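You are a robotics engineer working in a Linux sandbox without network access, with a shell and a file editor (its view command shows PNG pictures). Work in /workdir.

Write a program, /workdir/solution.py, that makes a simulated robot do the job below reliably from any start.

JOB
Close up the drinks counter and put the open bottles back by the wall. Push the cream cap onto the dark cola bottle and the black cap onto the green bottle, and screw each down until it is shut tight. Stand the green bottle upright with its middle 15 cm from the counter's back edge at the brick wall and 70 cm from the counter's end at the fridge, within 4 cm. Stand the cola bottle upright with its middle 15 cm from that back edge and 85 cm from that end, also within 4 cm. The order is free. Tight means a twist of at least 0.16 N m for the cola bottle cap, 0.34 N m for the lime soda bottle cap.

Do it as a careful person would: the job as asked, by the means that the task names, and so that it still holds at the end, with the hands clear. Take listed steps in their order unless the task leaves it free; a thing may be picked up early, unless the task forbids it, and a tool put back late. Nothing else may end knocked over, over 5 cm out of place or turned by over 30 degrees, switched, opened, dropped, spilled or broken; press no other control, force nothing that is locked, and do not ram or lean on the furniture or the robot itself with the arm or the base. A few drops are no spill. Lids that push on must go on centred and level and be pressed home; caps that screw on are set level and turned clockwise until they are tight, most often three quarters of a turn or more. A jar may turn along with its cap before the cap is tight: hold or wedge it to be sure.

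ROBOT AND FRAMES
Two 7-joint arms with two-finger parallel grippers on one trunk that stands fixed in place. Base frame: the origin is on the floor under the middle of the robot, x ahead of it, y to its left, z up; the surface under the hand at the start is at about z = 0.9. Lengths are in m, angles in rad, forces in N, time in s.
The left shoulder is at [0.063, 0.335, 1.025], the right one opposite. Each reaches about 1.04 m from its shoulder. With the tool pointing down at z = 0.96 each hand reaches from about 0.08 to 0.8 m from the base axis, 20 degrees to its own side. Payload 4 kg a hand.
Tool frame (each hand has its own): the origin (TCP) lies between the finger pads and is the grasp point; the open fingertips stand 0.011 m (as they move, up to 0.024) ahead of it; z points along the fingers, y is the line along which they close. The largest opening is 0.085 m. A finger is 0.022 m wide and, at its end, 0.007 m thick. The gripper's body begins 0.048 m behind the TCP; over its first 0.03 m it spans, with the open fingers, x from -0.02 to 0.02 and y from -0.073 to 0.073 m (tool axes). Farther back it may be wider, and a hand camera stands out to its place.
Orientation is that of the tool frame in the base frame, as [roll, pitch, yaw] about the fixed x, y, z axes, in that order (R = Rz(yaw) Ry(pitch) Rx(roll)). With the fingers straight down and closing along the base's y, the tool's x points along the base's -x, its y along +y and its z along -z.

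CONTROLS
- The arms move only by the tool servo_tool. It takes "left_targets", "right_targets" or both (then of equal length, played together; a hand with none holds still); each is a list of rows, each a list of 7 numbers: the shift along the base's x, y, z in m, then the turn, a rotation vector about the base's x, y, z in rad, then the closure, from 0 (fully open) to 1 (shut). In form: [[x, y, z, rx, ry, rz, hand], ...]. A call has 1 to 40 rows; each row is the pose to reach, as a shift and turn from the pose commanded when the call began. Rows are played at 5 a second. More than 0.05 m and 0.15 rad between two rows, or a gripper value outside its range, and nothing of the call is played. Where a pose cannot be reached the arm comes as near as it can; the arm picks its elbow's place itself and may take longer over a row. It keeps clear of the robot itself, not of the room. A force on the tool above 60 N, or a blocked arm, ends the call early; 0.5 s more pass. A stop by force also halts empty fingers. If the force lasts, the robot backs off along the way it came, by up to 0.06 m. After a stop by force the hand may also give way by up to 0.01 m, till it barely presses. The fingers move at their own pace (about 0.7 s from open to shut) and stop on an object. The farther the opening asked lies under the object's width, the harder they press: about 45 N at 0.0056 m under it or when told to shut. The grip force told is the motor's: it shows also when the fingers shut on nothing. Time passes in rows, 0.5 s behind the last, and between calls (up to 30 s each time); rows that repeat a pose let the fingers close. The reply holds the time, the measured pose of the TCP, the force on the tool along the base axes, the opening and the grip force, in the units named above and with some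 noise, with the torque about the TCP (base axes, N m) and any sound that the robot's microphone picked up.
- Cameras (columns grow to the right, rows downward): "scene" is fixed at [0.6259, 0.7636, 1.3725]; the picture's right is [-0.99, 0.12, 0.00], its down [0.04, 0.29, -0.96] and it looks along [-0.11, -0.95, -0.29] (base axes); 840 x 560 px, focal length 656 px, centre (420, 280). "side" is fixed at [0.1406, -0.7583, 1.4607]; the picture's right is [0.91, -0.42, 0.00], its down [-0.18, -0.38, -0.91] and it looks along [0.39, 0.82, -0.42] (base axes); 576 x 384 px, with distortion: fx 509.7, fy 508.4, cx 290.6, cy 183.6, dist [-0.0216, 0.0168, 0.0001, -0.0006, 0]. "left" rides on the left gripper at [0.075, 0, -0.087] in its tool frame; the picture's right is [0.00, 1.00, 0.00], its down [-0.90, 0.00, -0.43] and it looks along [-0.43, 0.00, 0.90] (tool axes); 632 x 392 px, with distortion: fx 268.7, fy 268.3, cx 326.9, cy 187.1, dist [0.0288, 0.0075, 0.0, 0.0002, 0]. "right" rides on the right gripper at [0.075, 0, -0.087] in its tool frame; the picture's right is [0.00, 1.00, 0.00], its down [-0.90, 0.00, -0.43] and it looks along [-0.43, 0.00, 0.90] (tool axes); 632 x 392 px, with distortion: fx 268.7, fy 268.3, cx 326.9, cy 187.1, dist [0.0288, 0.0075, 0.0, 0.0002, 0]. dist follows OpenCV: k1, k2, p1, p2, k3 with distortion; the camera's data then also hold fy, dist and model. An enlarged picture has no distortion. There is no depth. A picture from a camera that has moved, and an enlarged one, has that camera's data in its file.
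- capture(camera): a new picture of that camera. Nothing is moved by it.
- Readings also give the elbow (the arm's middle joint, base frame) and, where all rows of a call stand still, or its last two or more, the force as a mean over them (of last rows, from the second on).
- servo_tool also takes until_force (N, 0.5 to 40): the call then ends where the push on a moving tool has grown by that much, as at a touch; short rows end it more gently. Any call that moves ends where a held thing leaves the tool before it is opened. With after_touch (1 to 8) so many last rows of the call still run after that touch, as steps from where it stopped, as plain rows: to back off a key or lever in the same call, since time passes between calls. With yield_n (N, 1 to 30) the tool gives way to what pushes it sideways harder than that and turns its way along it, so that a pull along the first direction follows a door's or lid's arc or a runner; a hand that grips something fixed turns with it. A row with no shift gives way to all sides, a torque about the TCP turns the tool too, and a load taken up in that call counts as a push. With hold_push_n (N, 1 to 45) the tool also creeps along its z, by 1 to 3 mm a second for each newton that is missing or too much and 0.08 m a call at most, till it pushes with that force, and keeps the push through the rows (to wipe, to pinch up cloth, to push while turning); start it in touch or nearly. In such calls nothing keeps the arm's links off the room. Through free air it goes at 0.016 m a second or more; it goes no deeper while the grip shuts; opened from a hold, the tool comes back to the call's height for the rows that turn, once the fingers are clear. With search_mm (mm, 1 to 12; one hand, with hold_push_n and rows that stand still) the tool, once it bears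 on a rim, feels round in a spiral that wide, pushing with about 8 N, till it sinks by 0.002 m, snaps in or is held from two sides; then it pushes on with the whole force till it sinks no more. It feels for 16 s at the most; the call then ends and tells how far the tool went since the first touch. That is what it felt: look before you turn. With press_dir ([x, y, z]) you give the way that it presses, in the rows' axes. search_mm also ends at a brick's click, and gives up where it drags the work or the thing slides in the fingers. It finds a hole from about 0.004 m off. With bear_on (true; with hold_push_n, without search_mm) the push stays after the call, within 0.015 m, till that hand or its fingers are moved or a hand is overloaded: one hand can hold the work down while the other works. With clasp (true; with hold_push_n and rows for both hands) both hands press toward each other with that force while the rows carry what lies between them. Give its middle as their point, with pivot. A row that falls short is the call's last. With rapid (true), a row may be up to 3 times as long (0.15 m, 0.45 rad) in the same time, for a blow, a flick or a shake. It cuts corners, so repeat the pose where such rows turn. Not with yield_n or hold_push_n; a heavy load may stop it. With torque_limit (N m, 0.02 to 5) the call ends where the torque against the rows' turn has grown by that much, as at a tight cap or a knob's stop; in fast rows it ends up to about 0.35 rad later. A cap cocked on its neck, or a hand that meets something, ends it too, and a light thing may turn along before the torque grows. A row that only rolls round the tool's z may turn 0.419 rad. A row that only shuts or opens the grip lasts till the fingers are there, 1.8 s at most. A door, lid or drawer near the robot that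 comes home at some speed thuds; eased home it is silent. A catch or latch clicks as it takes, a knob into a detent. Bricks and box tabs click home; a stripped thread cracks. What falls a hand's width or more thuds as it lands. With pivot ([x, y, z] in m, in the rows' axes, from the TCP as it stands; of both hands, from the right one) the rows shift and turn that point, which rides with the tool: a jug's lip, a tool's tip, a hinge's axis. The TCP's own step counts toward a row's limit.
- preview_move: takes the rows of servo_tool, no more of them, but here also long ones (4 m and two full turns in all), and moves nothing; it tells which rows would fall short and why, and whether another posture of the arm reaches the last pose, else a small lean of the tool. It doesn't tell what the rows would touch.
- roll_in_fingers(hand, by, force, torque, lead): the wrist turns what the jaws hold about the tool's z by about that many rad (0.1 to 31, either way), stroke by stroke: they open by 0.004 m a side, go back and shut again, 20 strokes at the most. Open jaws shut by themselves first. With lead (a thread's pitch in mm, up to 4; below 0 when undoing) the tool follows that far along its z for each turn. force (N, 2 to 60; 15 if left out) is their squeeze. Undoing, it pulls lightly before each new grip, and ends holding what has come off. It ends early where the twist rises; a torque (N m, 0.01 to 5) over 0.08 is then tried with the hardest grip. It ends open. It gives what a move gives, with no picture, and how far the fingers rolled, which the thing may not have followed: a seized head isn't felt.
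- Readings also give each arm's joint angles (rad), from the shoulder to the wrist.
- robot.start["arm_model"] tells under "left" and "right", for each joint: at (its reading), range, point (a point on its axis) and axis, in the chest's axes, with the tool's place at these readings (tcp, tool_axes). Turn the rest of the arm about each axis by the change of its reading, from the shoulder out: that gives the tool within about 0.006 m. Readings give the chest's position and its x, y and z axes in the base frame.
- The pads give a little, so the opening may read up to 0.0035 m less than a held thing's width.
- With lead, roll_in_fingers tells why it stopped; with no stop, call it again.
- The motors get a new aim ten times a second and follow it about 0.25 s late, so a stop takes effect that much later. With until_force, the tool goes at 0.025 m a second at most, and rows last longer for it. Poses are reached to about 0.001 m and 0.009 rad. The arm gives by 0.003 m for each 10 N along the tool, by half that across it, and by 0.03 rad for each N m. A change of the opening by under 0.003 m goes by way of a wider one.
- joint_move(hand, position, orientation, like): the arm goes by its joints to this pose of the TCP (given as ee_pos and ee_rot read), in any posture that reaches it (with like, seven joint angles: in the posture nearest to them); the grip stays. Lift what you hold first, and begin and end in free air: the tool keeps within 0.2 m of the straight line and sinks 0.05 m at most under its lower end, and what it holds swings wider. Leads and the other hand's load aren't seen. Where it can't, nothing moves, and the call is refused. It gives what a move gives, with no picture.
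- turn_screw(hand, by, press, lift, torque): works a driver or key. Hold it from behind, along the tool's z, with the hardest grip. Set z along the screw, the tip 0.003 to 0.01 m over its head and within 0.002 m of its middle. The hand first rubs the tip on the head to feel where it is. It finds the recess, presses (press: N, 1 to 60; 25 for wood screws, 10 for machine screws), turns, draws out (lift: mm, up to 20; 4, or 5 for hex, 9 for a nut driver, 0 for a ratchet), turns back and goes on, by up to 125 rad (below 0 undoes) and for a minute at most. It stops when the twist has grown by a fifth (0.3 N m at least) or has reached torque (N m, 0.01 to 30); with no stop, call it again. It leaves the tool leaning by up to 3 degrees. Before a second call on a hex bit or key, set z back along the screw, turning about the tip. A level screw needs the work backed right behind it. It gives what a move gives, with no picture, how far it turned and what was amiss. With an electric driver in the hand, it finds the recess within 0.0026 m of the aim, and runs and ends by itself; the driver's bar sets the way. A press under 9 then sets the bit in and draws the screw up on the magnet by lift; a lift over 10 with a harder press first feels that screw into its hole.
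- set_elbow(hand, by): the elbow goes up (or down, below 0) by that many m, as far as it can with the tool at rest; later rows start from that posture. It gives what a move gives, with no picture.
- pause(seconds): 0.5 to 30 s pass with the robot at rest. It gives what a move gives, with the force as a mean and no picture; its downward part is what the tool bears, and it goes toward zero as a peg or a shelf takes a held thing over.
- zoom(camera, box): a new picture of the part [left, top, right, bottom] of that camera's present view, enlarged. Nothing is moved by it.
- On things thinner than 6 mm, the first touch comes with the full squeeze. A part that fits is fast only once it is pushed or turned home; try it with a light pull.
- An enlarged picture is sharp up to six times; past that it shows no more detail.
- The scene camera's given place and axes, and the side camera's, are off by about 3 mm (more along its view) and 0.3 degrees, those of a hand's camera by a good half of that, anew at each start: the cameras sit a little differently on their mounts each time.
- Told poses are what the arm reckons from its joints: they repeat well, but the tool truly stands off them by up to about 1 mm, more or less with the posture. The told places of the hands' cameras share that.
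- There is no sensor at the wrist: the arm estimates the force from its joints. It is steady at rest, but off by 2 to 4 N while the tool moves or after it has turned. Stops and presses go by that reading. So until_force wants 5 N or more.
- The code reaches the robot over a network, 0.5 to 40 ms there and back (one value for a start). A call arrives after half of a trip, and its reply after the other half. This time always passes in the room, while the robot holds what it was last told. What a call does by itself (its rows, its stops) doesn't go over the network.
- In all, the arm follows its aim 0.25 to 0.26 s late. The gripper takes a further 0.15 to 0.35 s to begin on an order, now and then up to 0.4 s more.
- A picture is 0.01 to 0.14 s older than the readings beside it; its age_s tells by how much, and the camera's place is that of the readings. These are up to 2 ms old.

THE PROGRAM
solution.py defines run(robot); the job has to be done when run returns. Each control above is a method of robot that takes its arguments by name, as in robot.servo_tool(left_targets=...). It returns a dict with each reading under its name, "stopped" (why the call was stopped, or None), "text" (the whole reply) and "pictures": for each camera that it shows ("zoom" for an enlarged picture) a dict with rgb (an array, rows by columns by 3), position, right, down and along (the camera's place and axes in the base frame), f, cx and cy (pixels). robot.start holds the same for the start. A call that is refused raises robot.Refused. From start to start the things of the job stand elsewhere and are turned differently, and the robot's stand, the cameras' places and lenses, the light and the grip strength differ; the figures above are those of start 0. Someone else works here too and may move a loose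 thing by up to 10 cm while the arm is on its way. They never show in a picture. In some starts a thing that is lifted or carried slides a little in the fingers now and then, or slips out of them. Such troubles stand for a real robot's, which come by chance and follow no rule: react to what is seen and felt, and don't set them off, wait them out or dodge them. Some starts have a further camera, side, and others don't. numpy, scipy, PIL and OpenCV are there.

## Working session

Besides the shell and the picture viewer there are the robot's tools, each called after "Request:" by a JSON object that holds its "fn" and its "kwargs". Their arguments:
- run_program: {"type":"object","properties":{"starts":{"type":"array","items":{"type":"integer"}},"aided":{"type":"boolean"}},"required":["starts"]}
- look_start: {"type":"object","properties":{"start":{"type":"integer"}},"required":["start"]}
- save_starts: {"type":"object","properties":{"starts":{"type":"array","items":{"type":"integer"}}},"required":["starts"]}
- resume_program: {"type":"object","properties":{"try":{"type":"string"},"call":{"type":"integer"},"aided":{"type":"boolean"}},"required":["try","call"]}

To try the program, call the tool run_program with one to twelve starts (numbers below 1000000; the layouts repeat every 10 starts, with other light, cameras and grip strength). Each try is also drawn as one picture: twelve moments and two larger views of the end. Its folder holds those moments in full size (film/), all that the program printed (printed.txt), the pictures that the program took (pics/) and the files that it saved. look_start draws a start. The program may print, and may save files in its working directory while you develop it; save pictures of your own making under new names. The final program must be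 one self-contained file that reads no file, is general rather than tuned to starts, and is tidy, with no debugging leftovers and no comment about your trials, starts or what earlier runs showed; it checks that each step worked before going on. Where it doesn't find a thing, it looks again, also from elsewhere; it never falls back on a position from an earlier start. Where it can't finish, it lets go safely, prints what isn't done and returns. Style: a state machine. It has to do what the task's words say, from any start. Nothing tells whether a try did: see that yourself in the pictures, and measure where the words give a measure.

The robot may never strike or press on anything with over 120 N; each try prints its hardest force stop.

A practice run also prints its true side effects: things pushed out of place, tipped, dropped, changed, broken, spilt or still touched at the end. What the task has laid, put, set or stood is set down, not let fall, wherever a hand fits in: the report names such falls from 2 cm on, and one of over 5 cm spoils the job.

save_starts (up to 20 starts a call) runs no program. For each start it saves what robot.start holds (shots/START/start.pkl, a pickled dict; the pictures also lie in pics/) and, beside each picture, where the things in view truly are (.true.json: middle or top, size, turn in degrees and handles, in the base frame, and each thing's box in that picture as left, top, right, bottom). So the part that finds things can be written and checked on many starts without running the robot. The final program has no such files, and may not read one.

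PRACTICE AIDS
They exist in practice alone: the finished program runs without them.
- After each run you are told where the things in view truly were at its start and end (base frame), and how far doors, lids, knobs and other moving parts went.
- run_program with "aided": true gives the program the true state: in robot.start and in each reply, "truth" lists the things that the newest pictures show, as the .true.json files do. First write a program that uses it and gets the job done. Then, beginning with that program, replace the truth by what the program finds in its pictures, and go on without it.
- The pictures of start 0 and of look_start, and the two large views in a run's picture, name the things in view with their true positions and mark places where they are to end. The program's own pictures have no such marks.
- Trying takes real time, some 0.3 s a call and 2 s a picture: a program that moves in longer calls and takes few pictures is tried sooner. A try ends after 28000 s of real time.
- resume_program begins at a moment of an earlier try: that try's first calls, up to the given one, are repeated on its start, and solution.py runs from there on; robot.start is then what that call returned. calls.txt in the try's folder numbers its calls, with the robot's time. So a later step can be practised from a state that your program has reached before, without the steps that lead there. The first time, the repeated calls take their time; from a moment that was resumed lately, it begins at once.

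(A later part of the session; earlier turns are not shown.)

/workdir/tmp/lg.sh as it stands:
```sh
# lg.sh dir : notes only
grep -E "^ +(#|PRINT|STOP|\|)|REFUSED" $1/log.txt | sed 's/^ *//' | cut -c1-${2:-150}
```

```bash
cd /workdir; cat src/b_view.py src/c_counter.py
```

```text
# ---------------------------------------------------------------- pictures

class View:
    """A picture with its camera, turned into colour cues relative to the counter's own colour."""

    def __init__(self, picture, robot_balls=(), finger_gap=None):
        self.position = np.asarray(picture["position"], float)
        self.axes = np.array([picture["right"], picture["down"], picture["along"]], float)
        self.focal = np.array([picture["f"], picture.get("fy", picture["f"])], float)
        self.centre = np.array([picture["cx"], picture["cy"]], float)
        self.dist = np.asarray(picture.get("dist", np.zeros(5)), float)
        rgb = np.asarray(picture["rgb"], np.float32)
        self.shape = rgb.shape[:2]
        self.past_fingers = ~self._own_fingers(finger_gap)
        self.open = self.past_fingers & ~self.covered_by(robot_balls)
        self.cues = self._cues(rgb / self._counter_colour(rgb))

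    def project(self, points):
        local = (np.asarray(points) - self.position) @ self.axes.T
        depth = np.maximum(local[..., 2], 1e-3)
        x, y = (np.clip(local[..., k] / depth, -3, 3) for k in (0, 1))
        k1, k2, p1, p2, k3 = self.dist
        r2 = x * x + y * y
        gain = 1 + r2 * (k1 + r2 * (k2 + r2 * k3))
        bent = np.stack([x * gain + 2 * p1 * x * y + p2 * (r2 + 2 * x * x),
                         y * gain + 2 * p2 * x * y + p1 * (r2 + 2 * y * y)], axis=-1)
        return np.where(local[..., 2:] > 0.01, self.centre + self.focal * bent, -1e3)

    @staticmethod
    def sample(image, pixels):
        """The image's values at these pixels; 0 outside it."""
        return ndimage.map_coordinates(image.astype(np.float32), [pixels[..., 1], pixels[..., 0]], order=1)

    def covered_by(self, balls):
        rows, cols = self.shape
        pixels = mesh(np.arange(0.5, rows, 2), np.arange(0.5, cols, 2))[..., ::-1]
        flat = (pixels - self.centre) / self.focal
        flat = cv2.undistortPoints(flat.reshape(-1, 1, 2), np.eye(3), self.dist).reshape(flat.shape)
        rays = np.dstack([flat, np.ones(flat.shape[:2])]) @ self.axes
        rays /= norm(rays)[..., None]
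        covered = np.zeros(rays.shape[:2], bool)
        for ball in balls:
            to_ball = ball[:3] - self.position
            covered |= rays @ to_ball > np.sqrt(max(to_ball @ to_ball - ball[3] ** 2, 0.0))
        return covered.repeat(2, 0).repeat(2, 1)[:rows, :cols]

    def _own_fingers(self, gap):
        """Where a hand camera sees its own gripper (outline in focal lengths from the centre)."""
        mask = np.zeros(self.shape, np.uint8)
        if gap is not None:
            inner, tip = 4.1 * gap - 0.045, 0.045 + 11 * gap ** 2
            outline = np.array([(inner, tip), (inner + 0.19, tip), (inner + 0.37, tip + 0.25),
                                (inner + 0.56, tip + 0.25), (1.3, 0.55), (1.3, 0.9), (0, 0.9),
                                (0, 0.64), (inner, 0.64)])
            for mirror in (1, -1):
                cv2.fillPoly(mask, [np.int32(self.centre + self.focal * outline * (mirror, 1))], 1)
        return mask > 0

    def _counter_colour(self, rgb):
        spots = self.project(above(mesh(np.arange(0.26, 0.98, 0.01), np.arange(-0.42, 0.5, 0.01)), 0.0))
        spots = np.int32(spots[self.sample(self.open, spots) > 0.99])
        smooth = cv2.blur(rgb, (5, 5))
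        colours = smooth[spots[:, 1], spots[:, 0]] if len(spots) > 100 else smooth[self.open]
        grey = colours[np.ptp(colours, axis=1) < 0.22 * colours.max(axis=1)]
        grey = grey if len(grey) > 30 else colours
        return np.median(grey[grey.sum(1) >= np.percentile(grey.sum(1), 30)], axis=0) + 1e-3

    @staticmethod
    def _cues(rgb):
        r, g, b = cv2.split(cv2.GaussianBlur(rgb, (0, 0), 0.7))
        light = (r + g + b) / 3
        level = light + 0.04
        green = ramp((g - np.maximum(r, b)) / level, 0.08, 0.25) * ramp((r - b) / level, 0.0, 0.15)
        warmth = (r - b) / level
        cream = (ramp(warmth, 0.03, 0.22) * ramp(warmth, 0.75, 0.55) * ramp(light, 0.15, 0.3)
                 * ramp(np.abs((r - g) / level - 0.06), 0.2, 0.12))
        teal = ramp((np.minimum(g, b) - r) / level, 0.1, 0.3) * ramp((b - g) / level, 0.25, 0.1)
        tint = np.maximum(np.abs(r - g), np.abs(b - g))
        plain = ramp(tint, 0.2, 0.1)
        widen = np.ones((5, 5), np.uint8)
        return {"light": light, "bright": g, "warmth": warmth, "yellow": r - b, "tint": tint,
                "green": green, "cream": cream,
                "black": ramp(light, 0.55, 0.25) * plain, "dim": ramp(light, 0.85, 0.5) * plain,
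                "by cream": cv2.dilate(cream, widen), "by teal": cv2.dilate(teal, widen, iterations=2)}


# A pattern is a list of tests (cue, wanted, floor, points). Its points are (across, away, up) from
# the thing's foot as a camera sees it; a test that fails wholly multiplies the score by `floor`.

def loop(radius, height, start=0.0, stop=2 * np.pi, count=12):
    angles = start + (np.arange(count) + 0.5) * (stop - start) / count
    return np.column_stack([radius * along(angles), np.full(count, height)])


def near_side(radius, heights, spread=0.9, count=4):
    return np.vstack([loop(radius, h, -DOWN - spread, -DOWN + spread, count) for h in heights])


def flanks(offset, heights):
    return np.array([(side * offset, 0.0, h) for h in heights for side in (-1, 1)])


def bottle_pattern(bottle):
    r = bottle.radius
    if bottle.cap_cue == "black":
        return [("green", True, 0.0, flanks(0.75 * r, np.linspace(0.02, 0.11, 6))),
                ("green", True, 0.3, flanks(0.009, [0.13, 0.145, 0.16])),
                ("green", True, 0.5, near_side(0.65 * r, [0.005])),
                ("green", False, 0.2, flanks(1.35 * r, np.linspace(0.01, 0.11, 5))),
                ("green", False, 0.5, near_side(1.25 * r, [0.0])),
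                ("green", False, 0.5, loop(0.022, bottle.height + 0.004, 0.8, 2.3, 3))]
    return [("black", True, 0.0, np.vstack([near_side(0.8 * r, [0.118, 0.128], 1.9, 6)])),
            ("dim", True, 0.3, near_side(0.8 * r, [0.01, 0.03, 0.05], 1.5)),
            ("dim", True, 0.6, near_side(0.7 * r, [0.004])),
            ("by teal", True, 0.4, near_side(r, [0.078, 0.096], 1.3, 5)),
            ("by cream", True, 0.5, loop(0.014, bottle.height - 0.013, count=8)),
            ("black", False, 0.0, flanks(1.35 * r, np.linspace(0.04, 0.125, 5))),
            ("black", False, 0.6, near_side(1.4 * r, [0.0]))]


def cap_pattern(bottle, foot=0.0):
    top = foot + CAP_HEIGHT
    inside = np.vstack([loop(0.011, top, 0, np.pi, 5), loop(0.011, foot + 0.003, np.pi, 2 * np.pi, 5),
                        loop(0.004, top - 0.004, count=3)])
    quarters = [loop(0.025, top if k < 2 else foot, k * DOWN, (k + 1) * DOWN, 4) for k in range(4)]
    return [(bottle.cap_cue, True, 0.0, inside)] + [(bottle.cap_cue, False, 0.25, q) for q in quarters]


def facing(view, places, points):
    """Pattern points in the base frame for each place, turned towards the view's camera."""
    away = along(bearing(places - view.position[:2]))[:, None]
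    across = away[..., ::-1] * (1, -1)
    flat = places[:, None] + points[:, :1] * across + points[:, 1:2] * away
    return above(flat, 0.0) + points[:, 2:] * UP


def pattern_scores(views, masks, pattern, places):
    score = np.ones(len(places))
    for cue, wanted, floor, points in pattern:
        met, seen = np.zeros(len(places)), np.zeros(len(places))
        for view, mask in zip(views, masks):
            pixels = view.project(facing(view, places, points))
            shown = view.sample(mask, pixels)
            value = view.sample(view.cues[cue], pixels)
            met += (shown * (value if wanted else 1 - value)).mean(1)
            seen += shown.mean(1)
        unseen = 0.0 if wanted and floor == 0 else 0.6
        score *= floor + (1 - floor) * (met + 0.1 * unseen) / (seen + 0.1)
    return score


def search(views, pattern, centre, half, hidden_by=()):
    """The place within `half` of `centre` where the views agree best with the pattern, and its score."""
    masks = [view.open & ~view.covered_by(hidden_by) if len(hidden_by) else view.open for view in views]
    places = square(centre, half, 0.006)
    first = pattern_scores(views, masks, pattern[:1], places)
    places = places[first >= min(0.2, first.max())]
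    best = places[pattern_scores(views, masks, pattern, places).argmax()]
    places = square(best, 0.012, 0.0015)
    scores = pattern_scores(views, masks, pattern, places)
    weights = np.maximum(scores - 0.9 * scores.max(), 0) + 1e-12
    return weights @ places / weights.sum(), scores.max()


def edge_contrast(view, bottle, places, inside, outside):
    """For each place, how much more of the cap's colour there is on `inside` than on `outside`."""
    cue = -view.cues["bright"] if bottle.cap_cue == "black" else 4 * view.cues["yellow"]
    on, off = (view.sample(cue, view.project(facing(view, places, points))) for points in (inside, outside))
    return np.arcsinh((on - off) / 0.1).mean(axis=1)


def fit_edge(view, bottle, inside, outside, guess, half):
    """The place within `half` of the guess where these edges fit best, and their contrast there."""
    for half, step in ((half, 0.0007), (0.0007, 0.0001)):
        places = square(guess, half, step)
        contrast = edge_contrast(view, bottle, places, inside, outside)
        guess = places[contrast.argmax()]
    return guess, contrast.max()


def fit_cap(view, bottle, guess, foot=0.0, half=0.007, spread=DOWN):
    """Fits the outline of a cap whose lower edge is at the height `foot`: the arcs, `spread` to
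    either side, that face the camera and that face away from it."""
    inside, outside = (np.vstack([loop(radius, foot + CAP_HEIGHT, DOWN - spread, DOWN + spread, 30),
                                  loop(radius, foot, -DOWN - spread, -DOWN + spread, 30)])
                       for radius in (CAP_RADIUS - 0.0007, CAP_RADIUS + 0.0007))
    return fit_edge(view, bottle, inside, outside, guess, half)


def fit_neck(view, bottle):
    """Fits the ring on the bottle's neck, or the cap where that is on."""
    if bottle.cap_on:
        return fit_cap(view, bottle, bottle.xy, bottle.height - CAP_SEAT - 0.002, 0.016)
    inside, inner, outer = (loop(RING_RADIUS + offset, bottle.height - RING_DEPTH, count=48)
                            for offset in (0.0, -0.0035, 0.0035))
    return fit_edge(view, bottle, np.vstack([inside, inside]), np.vstack([inner, outer]), bottle.xy, 0.016)


def fit_held_cap(view, bottle, pose, foot):
    """Where a held cap seems to be: its shift along the tool's x and y, and how much higher than `foot`."""
    rises = np.arange(-0.012, 0.0161, 0.001)
    fits = [fit_cap(view, bottle, pose[:2], foot + rise, 0.01, 1.2) for rise in rises]
    best = int(np.argmax([contrast for _, contrast in fits]))
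    return np.append((fits[best][0] - pose[:2]) @ tool_axes(pose)[:2, :2], rises[best])

# ---------------------------------------------------------------- the counter

def find_wall(first, second):
    """The brick wall as (distance, heading of its normal): the plane on which two views show
    the same joints. None if they agree on none."""
    def joints(view):
        light = np.log(view.cues["light"] + 0.05)
        return cv2.GaussianBlur(light, (0, 0), 1.5)

    pictures = [(view, joints(view)) for view in (first, second)]
    patch = mesh(np.arange(-0.5, 0.4, 0.005), np.arange(0.13, 0.32, 0.005))

    def agreement(distance, heading):
        flat = distance * along(heading) + patch[..., :1] * along(heading + DOWN)
        points = above(flat, 0.0) + patch[..., 1:] * UP
        slopes, shown = [], True
        for view, picture in pictures:
            pixels = view.project(points)
            shown = shown & ndimage.binary_erosion(view.sample(view.open, pixels) > 0.99)
            slopes.append(np.clip(np.gradient(view.sample(picture, pixels), axis=0), -0.08, 0.08))
        if shown.sum() < 600:
            return 0.0
        return np.corrcoef(slopes[0][shown], slopes[1][shown])[0, 1]

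    guesses = mesh(np.arange(0.8, 1.35, 0.008), np.arange(-0.2, 0.21, 0.04)).reshape(-1, 2)
    best = max(guesses, key=lambda guess: agreement(*guess))
    guesses = best + mesh(np.arange(-0.01, 0.011, 0.002), np.arange(-0.04, 0.041, 0.005)).reshape(-1, 2)
    best = max(guesses, key=lambda guess: agreement(*guess))
    return best if agreement(*best) > 0.5 else None


def find_end(views, wall):
    """How far along the wall the counter ends at the fridge: a straight step, square to the wall
    and at the counter's height in two views, from the light top to something darker or bluer."""
    distance, heading = wall
    depths, lengths = distance - np.arange(0.04, 0.58, 0.004), np.arange(-1.2, -0.4, 0.002)
    grid = mesh(depths, lengths)
    points = above(grid[..., :1] * along(heading) + grid[..., 1:] * along(heading + DOWN), 0.0)
    support = []
    for view in views:
        pixels = view.project(points)
        light, warmth, tint = (ndimage.uniform_filter(view.sample(view.cues[cue], pixels), (5, 2))
                               for cue in ("light", "warmth", "tint"))
        tone = np.log(light + 0.05) + 1.5 * warmth
        step = np.roll(tone, -3, 1) - np.roll(tone, 3, 1)
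        top = (light > 0.4) & (tint < 0.1) & (view.sample(view.open, pixels) > 0.99)
        even = ndimage.maximum_filter1d(tone, 12, 1) - ndimage.minimum_filter1d(tone, 12, 1) < 0.2
        inside = np.roll(ndimage.minimum_filter1d(top, 12, 1) & even, -10, 1)
        outside = np.roll(view.sample(view.open, pixels) > 0.99, 6, 1)
        edge = ramp(step, 0.08, 0.25) * inside * outside * (step >= ndimage.maximum_filter1d(step, 9, 1))
        edge = ndimage.minimum_filter1d(ndimage.maximum_filter1d(edge, 5, 1), 6, 0)
        support.append(ndimage.gaussian_filter1d(edge.sum(0) * 0.004, 1.5))
    support = np.sort(support, axis=0)
    shared = np.sqrt(support[-1] * support[-2])
    return lengths[shared.argmax()] if shared.max() > 0.03 else None


CELL = 0.01
CLUTTER_HEIGHT = 0.2
FLOOR_PLAN = mesh(np.arange(-0.1, 1.3, CELL), np.arange(-0.9, 0.9, CELL))


def bare_counter(view):
    """The pixels that show nothing but counter: large, even, colourless areas."""
    light = np.log(cv2.GaussianBlur(view.cues["light"], (0, 0), 0.8) + 0.05)
    slope = np.hypot(*np.gradient(light))
    even = ((slope < 0.045) & (view.cues["light"] > 0.4) & view.open
            & (cv2.blur(view.cues["tint"], (3, 3)) < 0.09))
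    labels, count = ndimage.label(ndimage.binary_erosion(even, iterations=2))
    sizes = np.bincount(labels.ravel(), minlength=count + 1)
    sizes[0] = 0
    return ndimage.binary_dilation((sizes > max(0.3 * sizes.max(), 1))[labels], iterations=3)


def find_clutter(views, known_balls, wall):
    """The counter's front edge, and the cells of the floor plan where something else may stand:
    every view that looks through the air above them shows something other than bare counter."""
    sights = [(view, bare_counter(view), view.open & ~view.covered_by(known_balls)) for view in views]

    def carve(height, front):
        free, seen = (np.zeros(FLOOR_PLAN.shape[:2], int) for _ in range(2))
        for view, bare, shown in sights:
            points = above(FLOOR_PLAN, height)
            pixels = view.project(points)
            behind = points + (points - view.position) * height / (view.position[2] - COUNTER_Z - height)
            free += view.sample(bare, pixels) > 0.5
            seen += (view.sample(shown, pixels) > 0.99) & (behind[..., :2] @ along(wall[1]) > front)
        return free > 0, seen

    depth = FLOOR_PLAN @ along(wall[1])
    top = carve(0.0, -np.inf)[0] & (np.abs(FLOOR_PLAN[..., 1]) < 0.3)
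    front = np.percentile(depth[top], 1) if top.any() else 0.0
    free, seen = carve(0.04, front + 0.02)
    clutter = ndimage.binary_opening((seen > 0) & ~free)
    free, seen = carve(0.08, front + 0.02)
    clutter |= (seen > 0) & ~free & ndimage.binary_dilation(clutter, iterations=2)
    return ndimage.binary_dilation(clutter) | (depth > wall[0] - 0.03), front


def find_clear_lids(views, known_balls):
    """Cells of the floor plan under flat, clear, round things, of which only a faint rim shows."""
    step = 0.0025
    spots = mesh(np.arange(0.1, 1.1, step), np.arange(-0.7, 0.7, step))
    total, count = np.zeros(spots.shape[:2]), np.zeros(spots.shape[:2])
    for view in views:
        pixels = view.project(above(spots, 0.005))
        light = cv2.GaussianBlur(view.sample(np.log(view.cues["light"] + 0.05), pixels), (0, 0), 0.7)
        ridge = cv2.blur(ndimage.grey_closing(light, 5) - ndimage.grey_opening(light, 5), (3, 3)) + 1e-3
        shown = view.sample(view.open & ~view.covered_by(known_balls), pixels) > 0.99
        shown = ndimage.binary_erosion(shown & (norm(spots - view.position[:2]) < 0.45), iterations=4)
        if shown.any():
            total += shown * np.log(ridge / np.median(ridge[shown]))
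            count += shown
    lines = np.clip(total / np.maximum(count, 1), -0.3, 0.8)
    covered = np.zeros(FLOOR_PLAN.shape[:2], bool)
    reach = norm(mesh(*[np.arange(-36, 37) * step] * 2))
    for radius in np.arange(0.04, 0.071, step):
        rim, inner, outer = (np.abs(reach - radius - offset) < step for offset in (0.0, -0.014, 0.014))
        rim, inner, outer = (cv2.filter2D(lines, -1, band / band.sum()) for band in (rim, inner, outer))
        for centre in spots[rim - np.maximum(inner, outer) > 0.38]:
            if norm(known_balls[:, :2] - centre).min(initial=1.0) > radius + 0.01:
                covered |= norm(FLOOR_PLAN - centre) < radius + 0.005
    return covered


class Counter:
    """The counter top: its edges, and the things on it that are no part of the job."""

    def __init__(self, wall, end, front, clutter, lids):
        self.wall, self.end, self.front = wall, end, front
        self.to_clutter = self._distances(clutter)
        self.to_lids = self._distances(clutter | lids)

    @staticmethod
    def _distances(cells):
        return CELL * (ndimage.distance_transform_edt(~cells) - ndimage.distance_transform_edt(cells))

    @staticmethod
    def _look_up(distances, xy):
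        index = np.moveaxis((xy - FLOOR_PLAN[0, 0]) / CELL, -1, 0)
        return ndimage.map_coordinates(distances, index, order=1, mode="nearest")

    def place(self, from_end):
        distance, heading = self.wall
        return (distance - FROM_WALL) * along(heading) + (self.end + from_end) * along(heading + DOWN)

    def room(self, balls, bottles):
        """How far each set of balls stays from the clutter and from these bottles."""
        xy, height, radius = balls[..., :2], balls[..., 2] - COUNTER_Z, balls[..., 3]
        room = np.maximum(self._look_up(self.to_clutter, xy), height - CLUTTER_HEIGHT)
        for bottle in bottles:
            room = np.minimum(room, np.maximum(norm(xy - bottle.xy) - bottle.radius, height - bottle.top))
        return (room - radius).min(axis=-1)

    def bare_around(self, xy):
        """How far the counter's top is bare around these spots."""
        return np.minimum(self._look_up(self.to_lids, xy), xy @ along(self.wall[1]) - self.front)
```

```bash
cd /workdir; cat src/d_arms.py src/e_plan.py dev/wrap.py tmp/ld.py
```

```text
# ---------------------------------------------------------------- the arms

WIDEST = 0.085
ROWS_PER_SECOND = 5


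class Hitch(Exception):
    """A step did not come out as it should."""


class Arm:
    """One arm's geometry, with the elbow kept up."""

    def __init__(self, hand, start):
        model = start["arm_model"][hand]
        chest, chest_axes = np.array(start["chest position"]), np.array(start["chest axes"])
        self.zero = np.array(model["at"])
        self.limits = np.array(model["range"]).T
        self.points = chest + np.array(model["point"]) @ chest_axes
        self.axes = np.array(model["axis"]) @ chest_axes
        self.tcp = chest + np.array(model["tcp"]) @ chest_axes
        self.tool = (np.array(model["tool_axes"]) @ chest_axes).T
        self.shoulder = self.points[1]
        self.upper_arm, self.forearm, self.hand = norm(np.diff([*self.points[1::2], self.tcp], axis=0))

    def wrist(self, pose):
        return pose[..., :3] - self.hand * tool_axes(pose)[..., 2]

    def elbow(self, pose):
        reach = self.wrist(pose) - self.shoulder
        length = norm(reach)[..., None]
        out = reach / length
        up = UP - out * out[..., 2:]
        part = (self.upper_arm ** 2 - self.forearm ** 2 + length ** 2) / (2 * length)
        rise = np.sqrt(np.maximum(self.upper_arm ** 2 - part ** 2, 0.0))
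        return self.shoulder + part * out + rise * up / (norm(up)[..., None] + 1e-9)

    def twist(self, pose):
        """How far the hand's heading is turned from the line of the arm."""
        return wrap(pose[..., 3] - bearing(self.wrist(pose) - self.shoulder))

    def unwound(self, pose):
        """The same pose, with the heading counted as the wrist has to turn to it."""
        return np.array([*pose[:3], bearing(self.wrist(pose) - self.shoulder) + self.twist(pose), pose[4]])

    def ease(self, pose):
        """1 for poses well inside the joints' range and away from a straight wrist, 0 at the limit."""
        wrist = self.wrist(pose)
        reach = norm(wrist - self.shoulder)
        straight = np.sum((wrist - self.elbow(pose)) * tool_axes(pose)[..., 2], axis=-1) / self.forearm
        bend = np.arccos(np.clip(straight, -1, 1))
        spare_twist = np.where(pose[..., 4] > 1.0, 2.9, 2.4) - np.abs(self.twist(pose))
        off_other_shoulder = norm(wrist[..., :2] - self.shoulder[:2] * (1, -1))
        return np.min([ramp(reach, 0.26, 0.31), ramp(reach, 0.71, 0.66), ramp(bend, 0.25, 0.45),
                       ramp(bend, 1.99, 1.85), ramp(spare_twist, 0.0, 0.3), ramp(wrist[..., 0], 0.1, 0.16),
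                       ramp(off_other_shoulder, 0.2, 0.3)], axis=0)

    def balls(self, pose, gap=WIDEST, elbow=None):
        """Balls that enclose the fingers, the hand with its camera, and the arm."""
        finger = [(0, gap / 2 + 0.004, 0.005, 0.012), (0, gap / 2 + 0.008, -0.018, 0.016),
                  (0, gap / 4 + 0.03, -0.045, 0.022), (0, 0.046, -0.075, 0.028)]
        body = [(0.077, 0, -0.1, 0.033), (0.05, 0, -0.16, 0.048)]
        local = np.vstack([finger, np.multiply(finger, (1, -1, 1, 1)), body,
                           beads((0, 0, -0.1), (0, 0, -self.hand), 0.05, 6)])
        centres = pose[..., None, :3] + local[:, :3] @ np.swapaxes(tool_axes(pose), -1, -2)
        radii = np.broadcast_to(local[:, 3:], centres.shape[:-1] + (1,))
        elbow = self.elbow(pose) if elbow is None else np.asarray(elbow)
        return np.concatenate([np.concatenate([centres, radii], axis=-1), beads(self.wrist(pose), elbow, 0.06, 6),
                               beads(elbow, self.shoulder, 0.065, 7)], axis=-2)

    def _forward(self, angles):
        turn, shift, points, axes = np.eye(3), np.zeros(3), [], []
        turns = Rotation.from_rotvec(self.axes * (angles - self.zero)[:, None]).as_matrix()
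        for point, axis, joint in zip(self.points, self.axes, turns):
            points.append(turn @ point + shift)
            axes.append(turn @ axis)
            shift, turn = shift + turn @ (point - joint @ point), turn @ joint
        return turn @ self.tcp + shift, turn @ self.tool, np.array(points), np.array(axes)

    def posture(self, pose):
        """Joint angles for the pose: the upper arm untwisted, the wrist of a level hand bent upward."""
        swivel, found = bearing(self.wrist(pose) - self.shoulder) * self.axes[0, 2], []
        for wrist in ((0, 1.5, 0), (0, 1.5, 2), (0, 1.5, -2), (0, -1, 0), (1.5, -1.3, 0), (-1.5, -1.3, 0)):
            angles = np.array([swivel, 0.5, 0.0, 1.6, *wrist])
            for _ in range(40):
                tcp, tool, points, axes = self._forward(angles)
                error = np.append(pose[:3] - tcp, Rotation.from_matrix(tool_axes(pose) @ tool.T).as_rotvec())
                if norm(error) < 1e-3:
                    found.append(angles)
                    break
                jacobian = np.vstack([np.cross(axes, tcp - points).T, axes.T]) * (np.arange(7) != 2)
                step = jacobian.T @ np.linalg.solve(jacobian @ jacobian.T + 1e-3 * np.eye(6), error)
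                angles = np.clip(angles + step / max(1.0, 2 * np.abs(step).max()), *self.limits)
        if not found:
            raise Hitch("a pose is out of reach")
        level = pose[4] < 0.2
        return min(found, key=lambda angles: angles[5] if level else abs(angles[4]))


class Hands:
    """The robot's controls, in terms of hand poses; every free move is checked to have arrived."""

    def __init__(self, robot):
        self.robot = robot
        self.reading = robot.start
        self.arm = {hand: Arm(hand, robot.start) for hand in HANDS}
        self.closure = dict.fromkeys(HANDS, 0.0)

    def call(self, control, **arguments):
        try:
            self.reading = getattr(self.robot, control)(**arguments)
        except self.robot.Refused as refusal:
            raise Hitch(f"{control} was refused: {refusal}") from None
        return self.reading

    def read(self, hand, name):
        return np.array(self.reading[f"{hand}_{name}"], float)

    def gap(self, hand):
        return float(self.read(hand, "finger_gap"))

    def tool(self, hand):
        return Rotation.from_euler("xyz", self.read(hand, "ee_rot")).as_matrix()

    def pose(self, hand):
        x, y, z = self.tool(hand).T
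        return self.arm[hand].unwound(np.array([*self.read(hand, "ee_pos"), bearing(y) + DOWN, np.arctan2(-z[2], x[2])]))

    def balls(self, hand):
        return self.arm[hand].balls(self.pose(hand), self.gap(hand), self.read(hand, "elbow"))

    def look(self, hand):
        picture = self.robot.capture(camera=hand)["pictures"][hand]
        return View(picture, self.balls(OTHER[hand]) + (0, 0, 0, 0.004), self.gap(hand))

    def play(self, hand, moves, **guards):
        """Rows of (shift, turn) from the present pose. Returns why they were stopped, or None."""
        rows = [[*map(float, move), self.closure[hand]] for move in moves]
        return self.call("servo_tool", **{f"{hand}_targets": rows}, **guards)["stopped"]

    def grip(self, hand, gap):
        self.closure[hand] = float(1 - gap / WIDEST)
        self.play(hand, np.zeros((2, 6)))

    def glide(self, hand, *poses, speed=0.2, spin=0.65):
        """Along straight lines through the poses, starting and stopping gently."""
        way = np.array([self.pose(hand)] + [self.arm[hand].unwound(pose) for pose in poses])
        steps = np.diff(way, axis=0)
        times = np.append(0.0, np.cumsum(np.maximum(norm(steps[:, :3]) / speed, norm(steps[:, 3:]) / spin) + 1e-6))
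        count = int(np.ceil(times[-1] * ROWS_PER_SECOND)) + 2
        paces = np.minimum(np.minimum(np.arange(count), np.arange(count)[::-1]) + 1, 3)
        ticks = np.cumsum(paces) / paces.sum() * times[-1]
        rows = np.column_stack([np.interp(ticks, times, column) for column in way.T])
        position, tool = way[0, :3], self.tool(hand)
        while len(rows):
            turns = Rotation.from_matrix(tool_axes(rows[:40]) @ tool.T).as_rotvec()
            count = int(np.cumprod(norm(turns) < 2.9).sum())
            stopped = self.play(hand, np.hstack([rows[:count, :3] - position, turns[:count]]))
            if stopped:
                raise Hitch(f"the {hand} hand was stopped: {stopped}")
            position, tool, rows = rows[count - 1, :3], tool_axes(rows[count - 1]), rows[count:]
        self._check_arrival(hand, way[-1])

    def swing(self, hand, pose):
        """By the joints, high over the counter, into the arm's usual posture."""
        arm, now = self.arm[hand], self.pose(hand)
        if abs(pose[4] - now[4]) > 1.1:
            self.swing(hand, (now + arm.unwound(pose)) / 2)
        orientation = Rotation.from_matrix(tool_axes(pose)).as_euler("xyz")
        self.call("joint_move", hand=hand, position=pose[:3].tolist(), orientation=orientation.tolist(),
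                  like=arm.posture(pose).tolist())
        self._check_arrival(hand, pose)

    def raise_elbow(self, hand):
        sunk = self.arm[hand].elbow(self.pose(hand))[2] - self.read(hand, "elbow")[2]
        if sunk > 0.012:
            self.call("set_elbow", hand=hand, by=float(sunk))

    def feel_down(self, hand, depth, force=6.0):
        """Slowly down by `depth` at most. Tells whether the hand or its load came to bear on something."""
        steps = np.linspace(0, -depth, min(int(depth / 0.001), 38) + 2)[1:]
        return self.play(hand, np.outer(steps, (0, 0, 1, 0, 0, 0)), until_force=force) is not None

    def _check_arrival(self, hand, pose):
        turn = Rotation.from_matrix(tool_axes(pose) @ self.tool(hand).T).magnitude()
        if norm(self.read(hand, "ee_pos") - pose[:3]) > 0.008 or turn > 0.06:
            raise Hitch(f"the {hand} hand fell short of its pose")


# ---------------------------------------------------------------- planning

HOLD_HEIGHT, HOLD_PITCH = 0.07, 0.12      # how a bottle is held from the side
STANDOFF = 0.06                           # how far before a bottle the open hand comes down
CAP_GRIP_HEIGHT, CAP_OPENING = 0.025, 0.056
OVER_BOTTLES = 0.25


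def holding(spot, back=0.0, height=HOLD_HEIGHT):
    """The pose of a hand that holds a bottle at spot = (x, y, heading), or stands back from it."""
    return pose_at(spot[..., :2] - back * along(spot[..., 2]), height, spot[..., 2], HOLD_PITCH)


def hovering(arm, spot):
    """The pose, clear over the bottles, from which the open hand comes down before the spot."""
    dipped = holding(spot, STANDOFF, 0.3)
    raised = dipped - (0, 0, 0, 0, 0.17)
    return np.where((arm.ease(dipped) >= arm.ease(raised))[..., None], dipped, raised)


def over(arm, xy, height, heading):
    """The pose of a hand that points down at xy, drawn in as far as its reach at that height asks."""
    out = xy - arm.shoulder[:2]
    reach = np.sqrt(0.69 ** 2 - (COUNTER_Z + height + arm.hand - arm.shoulder[2]) ** 2)
    return pose_at(arm.shoulder[:2] + out * min(1.0, reach / norm(out)), height, heading, DOWN)


def crowding(room, enough):
    return ramp(room, enough, 0.0) ** 2


class Routes:
    """The ways along which one hand can carry a bottle just over the counter, on a lattice of
    spots (x, y, heading). A way costs more the nearer it passes to things and to the arm's limits."""

    STEP, TURN = 0.02, 0.15

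    def __init__(self, arm, counter, bottles, bottle, caps):
        self.arm, self.counter, self.bottle = arm, counter, bottle
        self.others = [other for other in bottles if other is not bottle]
        x, y = bottle.xy % self.STEP
        lattice = mesh(x + np.arange(0.12, 1.1, self.STEP), y + np.arange(-0.6, 0.6, self.STEP),
                       np.arange(-2.4, 2.41, self.TURN))
        usable = arm.ease(holding(lattice)) > 0
        spots = lattice[usable]
        room = self._room(spots)
        for cap_xy in caps:
            room = np.minimum(room, norm(spots[:, :2] - cap_xy) - bottle.radius - CAP_RADIUS + 0.008)
        usable[usable] = room > 0.003
        self.spots, room = lattice[usable], room[room > 0.003]
        toll = (1 + 20 * crowding(room, 0.05) + 3 * crowding(arm.ease(holding(self.spots)), 1.0)
                + 8 * crowding(counter.bare_around(self.spots[:, :2]) - bottle.radius, 0.03))
        self.graph = self._link(usable, toll)

    def _room(self, spots, back=0.0):
        room = self.counter.room(self.arm.balls(holding(spots, back)), self.others)
        body = beads(above(spots[:, :2], 0.0), above(spots[:, :2], 0.0), self.bottle.radius - 0.005, 1)
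        return np.minimum(room, self.counter.room(body, self.others))

    def _link(self, usable, toll):
        number = np.full(usable.shape, -1)
        number[usable] = np.arange(len(toll))
        number = np.pad(number, 1, constant_values=-1)
        cells, links = np.argwhere(usable) + 1, []
        for step in mesh(*[(-1, 0, 1)] * 3).reshape(-1, 3)[:13]:
            ends = number[tuple((cells + step).T)]
            starts, ends = np.flatnonzero(ends >= 0), ends[ends >= 0]
            length = norm(step * (self.STEP, self.STEP, 0.15 * self.TURN))
            links.append((length * (toll[starts] + toll[ends]) / 2, starts, ends))
        costs, starts, ends = map(np.concatenate, zip(*links))
        return sparse.csr_matrix((costs, (starts, ends)), shape=(len(toll) + 1,) * 2)

    def at(self, spot):
        """Entry costs for a hand that already holds the bottle at this spot."""
        apart = norm((self.spots - spot) / (self.STEP, self.STEP, self.TURN))
        return np.where(apart < 1.5, apart, np.inf)

    def doors(self, xy):
        """Entry costs of the spots at xy where the open hand can come to the bottle or leave it."""
        costs = np.full(len(self.spots), np.inf)
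        here = np.abs(self.spots[:, :2] - xy).max(axis=1) <= 0.501 * self.STEP
        spots = self.spots[here]
        room = np.min([self._room(spots, back) for back in (0.0, STANDOFF / 2, STANDOFF)], axis=0)
        ease = np.minimum(self.arm.ease(holding(spots, STANDOFF)), 2 * self.arm.ease(hovering(self.arm, spots)))
        toll = 2 * crowding(room, 0.06) + 0.5 * crowding(ease, 1.0)
        costs[here] = np.where((room > 0.005) & (ease > 0), toll, np.inf)
        return costs

    def spread(self, entry_costs):
        """The cost of every spot from the entries, and each spot's predecessor on the way there."""
        entries, source = np.flatnonzero(np.isfinite(entry_costs)), len(self.spots)
        links = sparse.csr_matrix((entry_costs[entries] + 1e-6, (np.full(len(entries), source), entries)),
                                  shape=self.graph.shape)
        costs, before = dijkstra(self.graph + links, directed=False, indices=source, return_predecessors=True)
        return costs[:-1], before

    def way(self, before, last):
        chain = [last]
        while before[chain[-1]] < len(self.spots):
            chain.append(before[chain[-1]])
        way = self.spots[chain[::-1]]
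        for _ in range(2):
            way[1:-1] = (way[:-2] + 2 * way[1:-1] + way[2:]) / 4
        return way

    def _cheapest(self, costs, before):
        return (costs.min(), self.way(before, costs.argmin())) if np.isfinite(costs).any() else None

    def to_goal(self, entry_costs):
        """(cost, way) to the bottle's goal, or None."""
        costs, before = self.spread(entry_costs)
        found = self._cheapest(costs + self.doors(self.bottle.goal), before)
        if found:
            found[1][-1, :2] = self.bottle.goal
        return found

    def to_work_spot(self, entry_costs, capper):
        """(cost, way) to a spot where the other arm can fetch the cap and screw it on, or None."""
        cap_xy, xy = self.bottle.cap_xy, self.spots[:, :2]
        costs, before = self.spread(entry_costs)
        ease = capper.ease(pose_at(xy, OVER_BOTTLES + 0.01, bearing(xy - capper.shoulder[:2]), DOWN))
        space = np.min([self.counter.bare_around(xy) - 0.035, self._room(self.spots, STANDOFF) - 0.005]
                       + [norm(xy - other.xy) - 0.1 for other in self.others], axis=0)
        own_ease = self.arm.ease(np.array([holding(self.spots, STANDOFF), hovering(self.arm, self.spots)])).min(axis=0)
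        onward = np.minimum(self.spread(self.doors(self.bottle.goal))[0], 4.0)
        costs = costs + onward + crowding(space, 0.05) + 0.5 * crowding(ease, 1.0) + 0.3 * crowding(own_ease, 0.5)
        costs[(ease <= 0) | (space <= 0) | (own_ease <= 0)] = np.inf
        if cap_xy is None:
            return self._cheapest(costs, before)
        most_room = cap_grasp(capper, self.counter, self.others, cap_xy)[1]
        holders = self.arm.balls(holding(self.spots), 2 * self.bottle.radius)
        costs[(norm(holders[..., :2] - cap_xy).min(axis=1) < 0.1) | (most_room <= 0.008)] = np.inf
        best, least = None, np.inf
        for index in np.argsort(costs)[:500]:
            if costs[index] + 5 * crowding(most_room, 0.05) >= least:
                break
            bottles = self.others + [replace(self.bottle, xy=xy[index])]
            room = cap_grasp(capper, self.counter, bottles, cap_xy, holders[index])[1]
            cost = costs[index] + 5 * crowding(room, 0.05)
            if room > 0.008 and cost < least:
                best, least = index, cost
        return None if best is None else (least, self.way(before, best))

    def to_open_space(self, entry_costs, things):
        """(cost, way) to a spot between the arms that is far from all these places, or None."""
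        costs, before = self.spread(entry_costs)
        xy = self.spots[:, :2]
        space = np.min([self.counter.bare_around(xy) + 0.1] + [norm(xy - thing) for thing in things], axis=0)
        return self._cheapest(costs + 20 * crowding(space, 0.2) + 4 * norm(xy - (0.58, 0.0)), before)


def cap_grasp(arm, counter, bottles, cap_xy, holder_balls=None):
    """The heading with which a cap is best picked up and lifted, and the room that this leaves."""
    twists = np.arange(-2.6, 2.7, 0.4)
    headings = bearing(cap_xy - arm.shoulder[:2]) + twists
    poses = np.array([pose_at(cap_xy, height, headings, DOWN) for height in (CAP_GRIP_HEIGHT, 0.065)]
                     + [over(arm, cap_xy, height, headings) for height in (0.15, OVER_BOTTLES)])
    balls = arm.balls(poses, CAP_OPENING)
    room = counter.room(balls, bottles)
    if holder_balls is not None:
        room = np.minimum(room, gap_between(balls, holder_balls) - 0.015)
    room = np.where(arm.ease(poses) > 0, room, -1.0).min(axis=0)
    best = np.argmax(np.minimum(room, 0.05) + 0.002 * twists)
    return headings[best], room[best]



# ======================= development only
import pickle, sys, time, traceback
np.set_printoptions(precision=4, suppress=True, linewidth=250)
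_N = {'green bottle': 'lime soda bottle', 'cola bottle': 'cola bottle', 'black cap': 'lime soda bottle cap', 'cream cap': 'cola bottle cap'}
_T = {}; _LOG = open('log.txt', 'w')
def _log(*a): print(*a, file=_LOG, flush=True)
def note(*a):
    a = [round(float(x), 4) if isinstance(x, (float, np.floating)) else x for x in a]
    if len(a) > 2 and isinstance(a[1], str) and a[1] in _N and isinstance(a[2], np.ndarray) and _N[a[1]] in _T:
        a.append('ERRmm ' + str((1000 * (a[2] - _T[_N[a[1]]]['centre'][:2])).round(1)))
    _log('      #', *a)
def _state():
    names = [f.name for f in traceback.extract_stack()]
    k = max(i for i, n in enumerate(names) if n == 'run')
    return '/'.join(n for n in names[k + 1:-2] if n not in ('call', 'play', '<listcomp>'))
class _Proxy:
    def __init__(s, r):
        s._r = r; s.start = r.start; s.Refused = r.Refused; s.n = 0; s._truth(r.start)
    def _truth(s, r):
        for o in r.get('truth') or []:
            if o['name'] in ('coffee stirrer', 'straw'): continue
            old = _T.get(o['name']); _T[o['name']] = o
            if 'centre' in o and ((old is None and o['name'] in _N.values()) or old is not None and (np.abs(np.subtract(old['centre'], o['centre'])).max() > 0.0005 or old.get('tilt') != o.get('tilt') or old.get('yaw') != o.get('yaw'))):
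                _log('      T', o['name'], o['centre'], 'yaw', o.get('yaw'), 'tilt', o.get('tilt'))
    def __getattr__(s, name):
        f = getattr(s._r, name)
        def g(**kw):
            s.n += 1
            try: r = f(**kw)
            except s.Refused as e:
                _log(s.n, _state(), 'REFUSED', e); raise
            h = kw.get('hand') or ('left' if 'left_targets' in kw else 'right' if 'right_targets' in kw else None)
            line = f"{s.n} t={r.get('t')} {_state()}"
            if h: line += f" {h[0].upper()} {r[h+'_ee_pos']} F{r[h+'_ft_force']} M{r[h+'_moment']} gap {r[h+'_finger_gap']} {r[h+'_grasp_force']}N elz {r[h+'_elbow'][2]} q3 {r[h+'_joint angles'][2]}"
            _log(line)
            if r.get('stopped'): _log('      STOP', r['stopped'])
            if name not in ('capture', 'zoom'):
                for l in r['text'].split('\n'):
                    if not l.startswith(('left_', 'right_', 't:', 'chest')) and 'joints allow' not in l and l.strip(): _log('      |', l[:260])
            s._truth(r)
            return r
        return g
_init = View.__init__; _count = [0]
def _view(self, picture, robot_balls=(), finger_gap=None):
    _count[0] += 1; p = dict(picture); p['png'] = cv2.imencode('.png', np.asarray(p.pop('rgb')))[1]
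    p.update(balls=robot_balls, gap=finger_gap, truth=dict(_T))
    pickle.dump(p, open(f"v{_count[0]:03d}_{_state().split('/')[0]}.pkl", 'wb')); _log('      view', _count[0])
    _init(self, picture, robot_balls, finger_gap)
View.__init__ = _view
_run = run
MOST_HITCHES = min(MOST_HITCHES, DEV_HITCHES)
def run(robot):
    _print = print
    globals()['print'] = lambda *a, **k: (_print(*a, **k), None if 'file' in k else _print('      PRINT', *a, file=_LOG, flush=True))
    _run(_Proxy(robot))
import pickle,glob,json,sys,time,os
src=''.join(open(f).read() for f in sorted(glob.glob('/workdir/src/[a-y]_*.py')))
exec(compile(src,'sol','exec'))
np.set_printoptions(precision=4,suppress=True,linewidth=200)
def survey(d):
    st=pickle.load(open(d+'/start.pkl','rb'))
    ps=[st['pictures']['left'],st['pictures']['right']]+[pickle.load(open(f,'rb')) for f in sorted(glob.glob(d+'/p0*.pkl'))]
    return st,ps,[View(p,(),0.085) for p in ps],{o['name']:o for o in st['truth']}
NAMES={'green bottle':'lime soda bottle','cola bottle':'cola bottle'}
def note(*a): pass
def lv(f):
    p=pickle.load(open(f,'rb')); p['rgb']=cv2.imdecode(p['png'],1); v=View(p,p['balls'],p['gap']); v.p=p; return v
```

```bash
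cd /workdir; bash tmp/lg.sh runs/012_start4 170 | grep -v -E "approach|follow" | head -90
```

```text
# edges [1.052 0.   ] -0.87
# survey green bottle [0.6701 0.0788] 0.8809 ERRmm [3.1 0.8]
# survey cola bottle [0.3659 0.0962] 0.3537 ERRmm [-0.1  0.2]
# survey black cap [ 0.4118 -0.1587] 0.734 ERRmm [1.8 1.3]
# survey cream cap [0.4132 0.2016] 0.7538 ERRmm [3.2 1.6]
# option green bottle left 2.5145
# option green bottle right 8.1689
# option cola bottle left 5.6015
# option cola bottle right 0.6534
# way [0.3667 0.0993 1.65  ] [0.4067 0.0593 1.5   ] 3
STOP stopped in row 15 (right hand): the force on the tool changed by as much as was asked; the commanded pose now lies on the row's line, as far along as the tool got
| stopped in row 15 (right hand): the force on the tool changed by as much as was asked; the commanded pose now lies on the row's line, as far along as the tool got
# ring cola bottle [0.41   0.0573] 2.2702 ERRmm [4.  0.3]
# ring cola bottle [0.4046 0.0578] 2.3442 ERRmm [-1.4  0.8]
# neck cola bottle [0.4073 0.0575] [ 0.0014 -0.0023] ERRmm [1.3 0.5]
# cap grasp 2.237 0.0556
# cap fit cream cap [0.4114 0.2005] 0.6921 1.3331 ERRmm [1.4 0.5]
# cap fit cream cap [0.4111 0.2005] 0.6761 1.3915 ERRmm [1.1 0.5]
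# cap fit cream cap [0.4109 0.2006] 0.7231 1.2594 ERRmm [0.9 0.6]
# slide [ 0.0008 -0.0001  0.001 ]
STOP stopped in row 21 (left hand): the force on the tool changed by as much as was asked; the commanded pose now lies on the row's line, as far along as the tool got
| stopped in row 21 (left hand): the force on the tool changed by as much as was asked; the commanded pose now lies on the row's line, as far along as the tool got
# sunk 0.0087 True
# twist [0.16 0.15] 4.2161
# twist [0.  0.2] 1.1678
# twist [0.16 0.01] 1.5958
STOP stopped in row 9 (left hand): the torque grew by the amount asked; the commanded pose is now the measured one
| stopped in row 9 (left hand): the torque grew by the amount asked; the commanded pose is now the measured one
# twist [0.15 0.04] 0.2921
STOP stopped in row 3 (left hand): the torque grew by the amount asked; the commanded pose is now the measured one
| stopped in row 3 (left hand): the torque grew by the amount asked; the commanded pose is now the measured one
# twist [-0.05  0.11] 0.0468
STOP stopped in row 3 (left hand): the torque grew by the amount asked; the commanded pose is now the measured one
| stopped in row 3 (left hand): the torque grew by the amount asked; the commanded pose is now the measured one
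# twist [0.18 0.18] 0.0571
STOP stopped in row 4 (left hand): the torque grew by the amount asked; the commanded pose is now the measured one
| stopped in row 4 (left hand): the torque grew by the amount asked; the commanded pose is now the measured one
# twist [-0.05 -0.01] 0.1165
STOP stopped in row 5 (left hand): the torque grew by the amount asked; the commanded pose is now the measured one
| stopped in row 5 (left hand): the torque grew by the amount asked; the commanded pose is now the measured one
# twist [-0.09 -0.31] 0.1548
PRINT screw: the cream cap did not get tight
STOP stopped in row 6 (right hand): the force on the tool changed by as much as was asked; the commanded pose now lies on the row's line, as far along as the tool got
| stopped in row 6 (right hand): the force on the tool changed by as much as was asked; the commanded pose now lies on the row's line, as far along as the tool got
# survey green bottle [0.6698 0.0818] 0.8433 ERRmm [2.8 3.8]
# survey cola bottle [0.4086 0.0584] 0.4774 ERRmm [1.6 1.4]
# survey black cap [ 0.4131 -0.1587] 0.6103 ERRmm [3.1 1.3]
# option green bottle left inf
# option green bottle right inf
# option cola bottle left inf
# option cola bottle right inf
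PRINT Not done: the black cap is not tight on the green bottle.
PRINT Not done: the green bottle was not seen standing at its place by the wall.
PRINT Not done: the cream cap is not tight on the cola bottle.
PRINT Not done: the cola bottle was not seen standing at its place by the wall.
```

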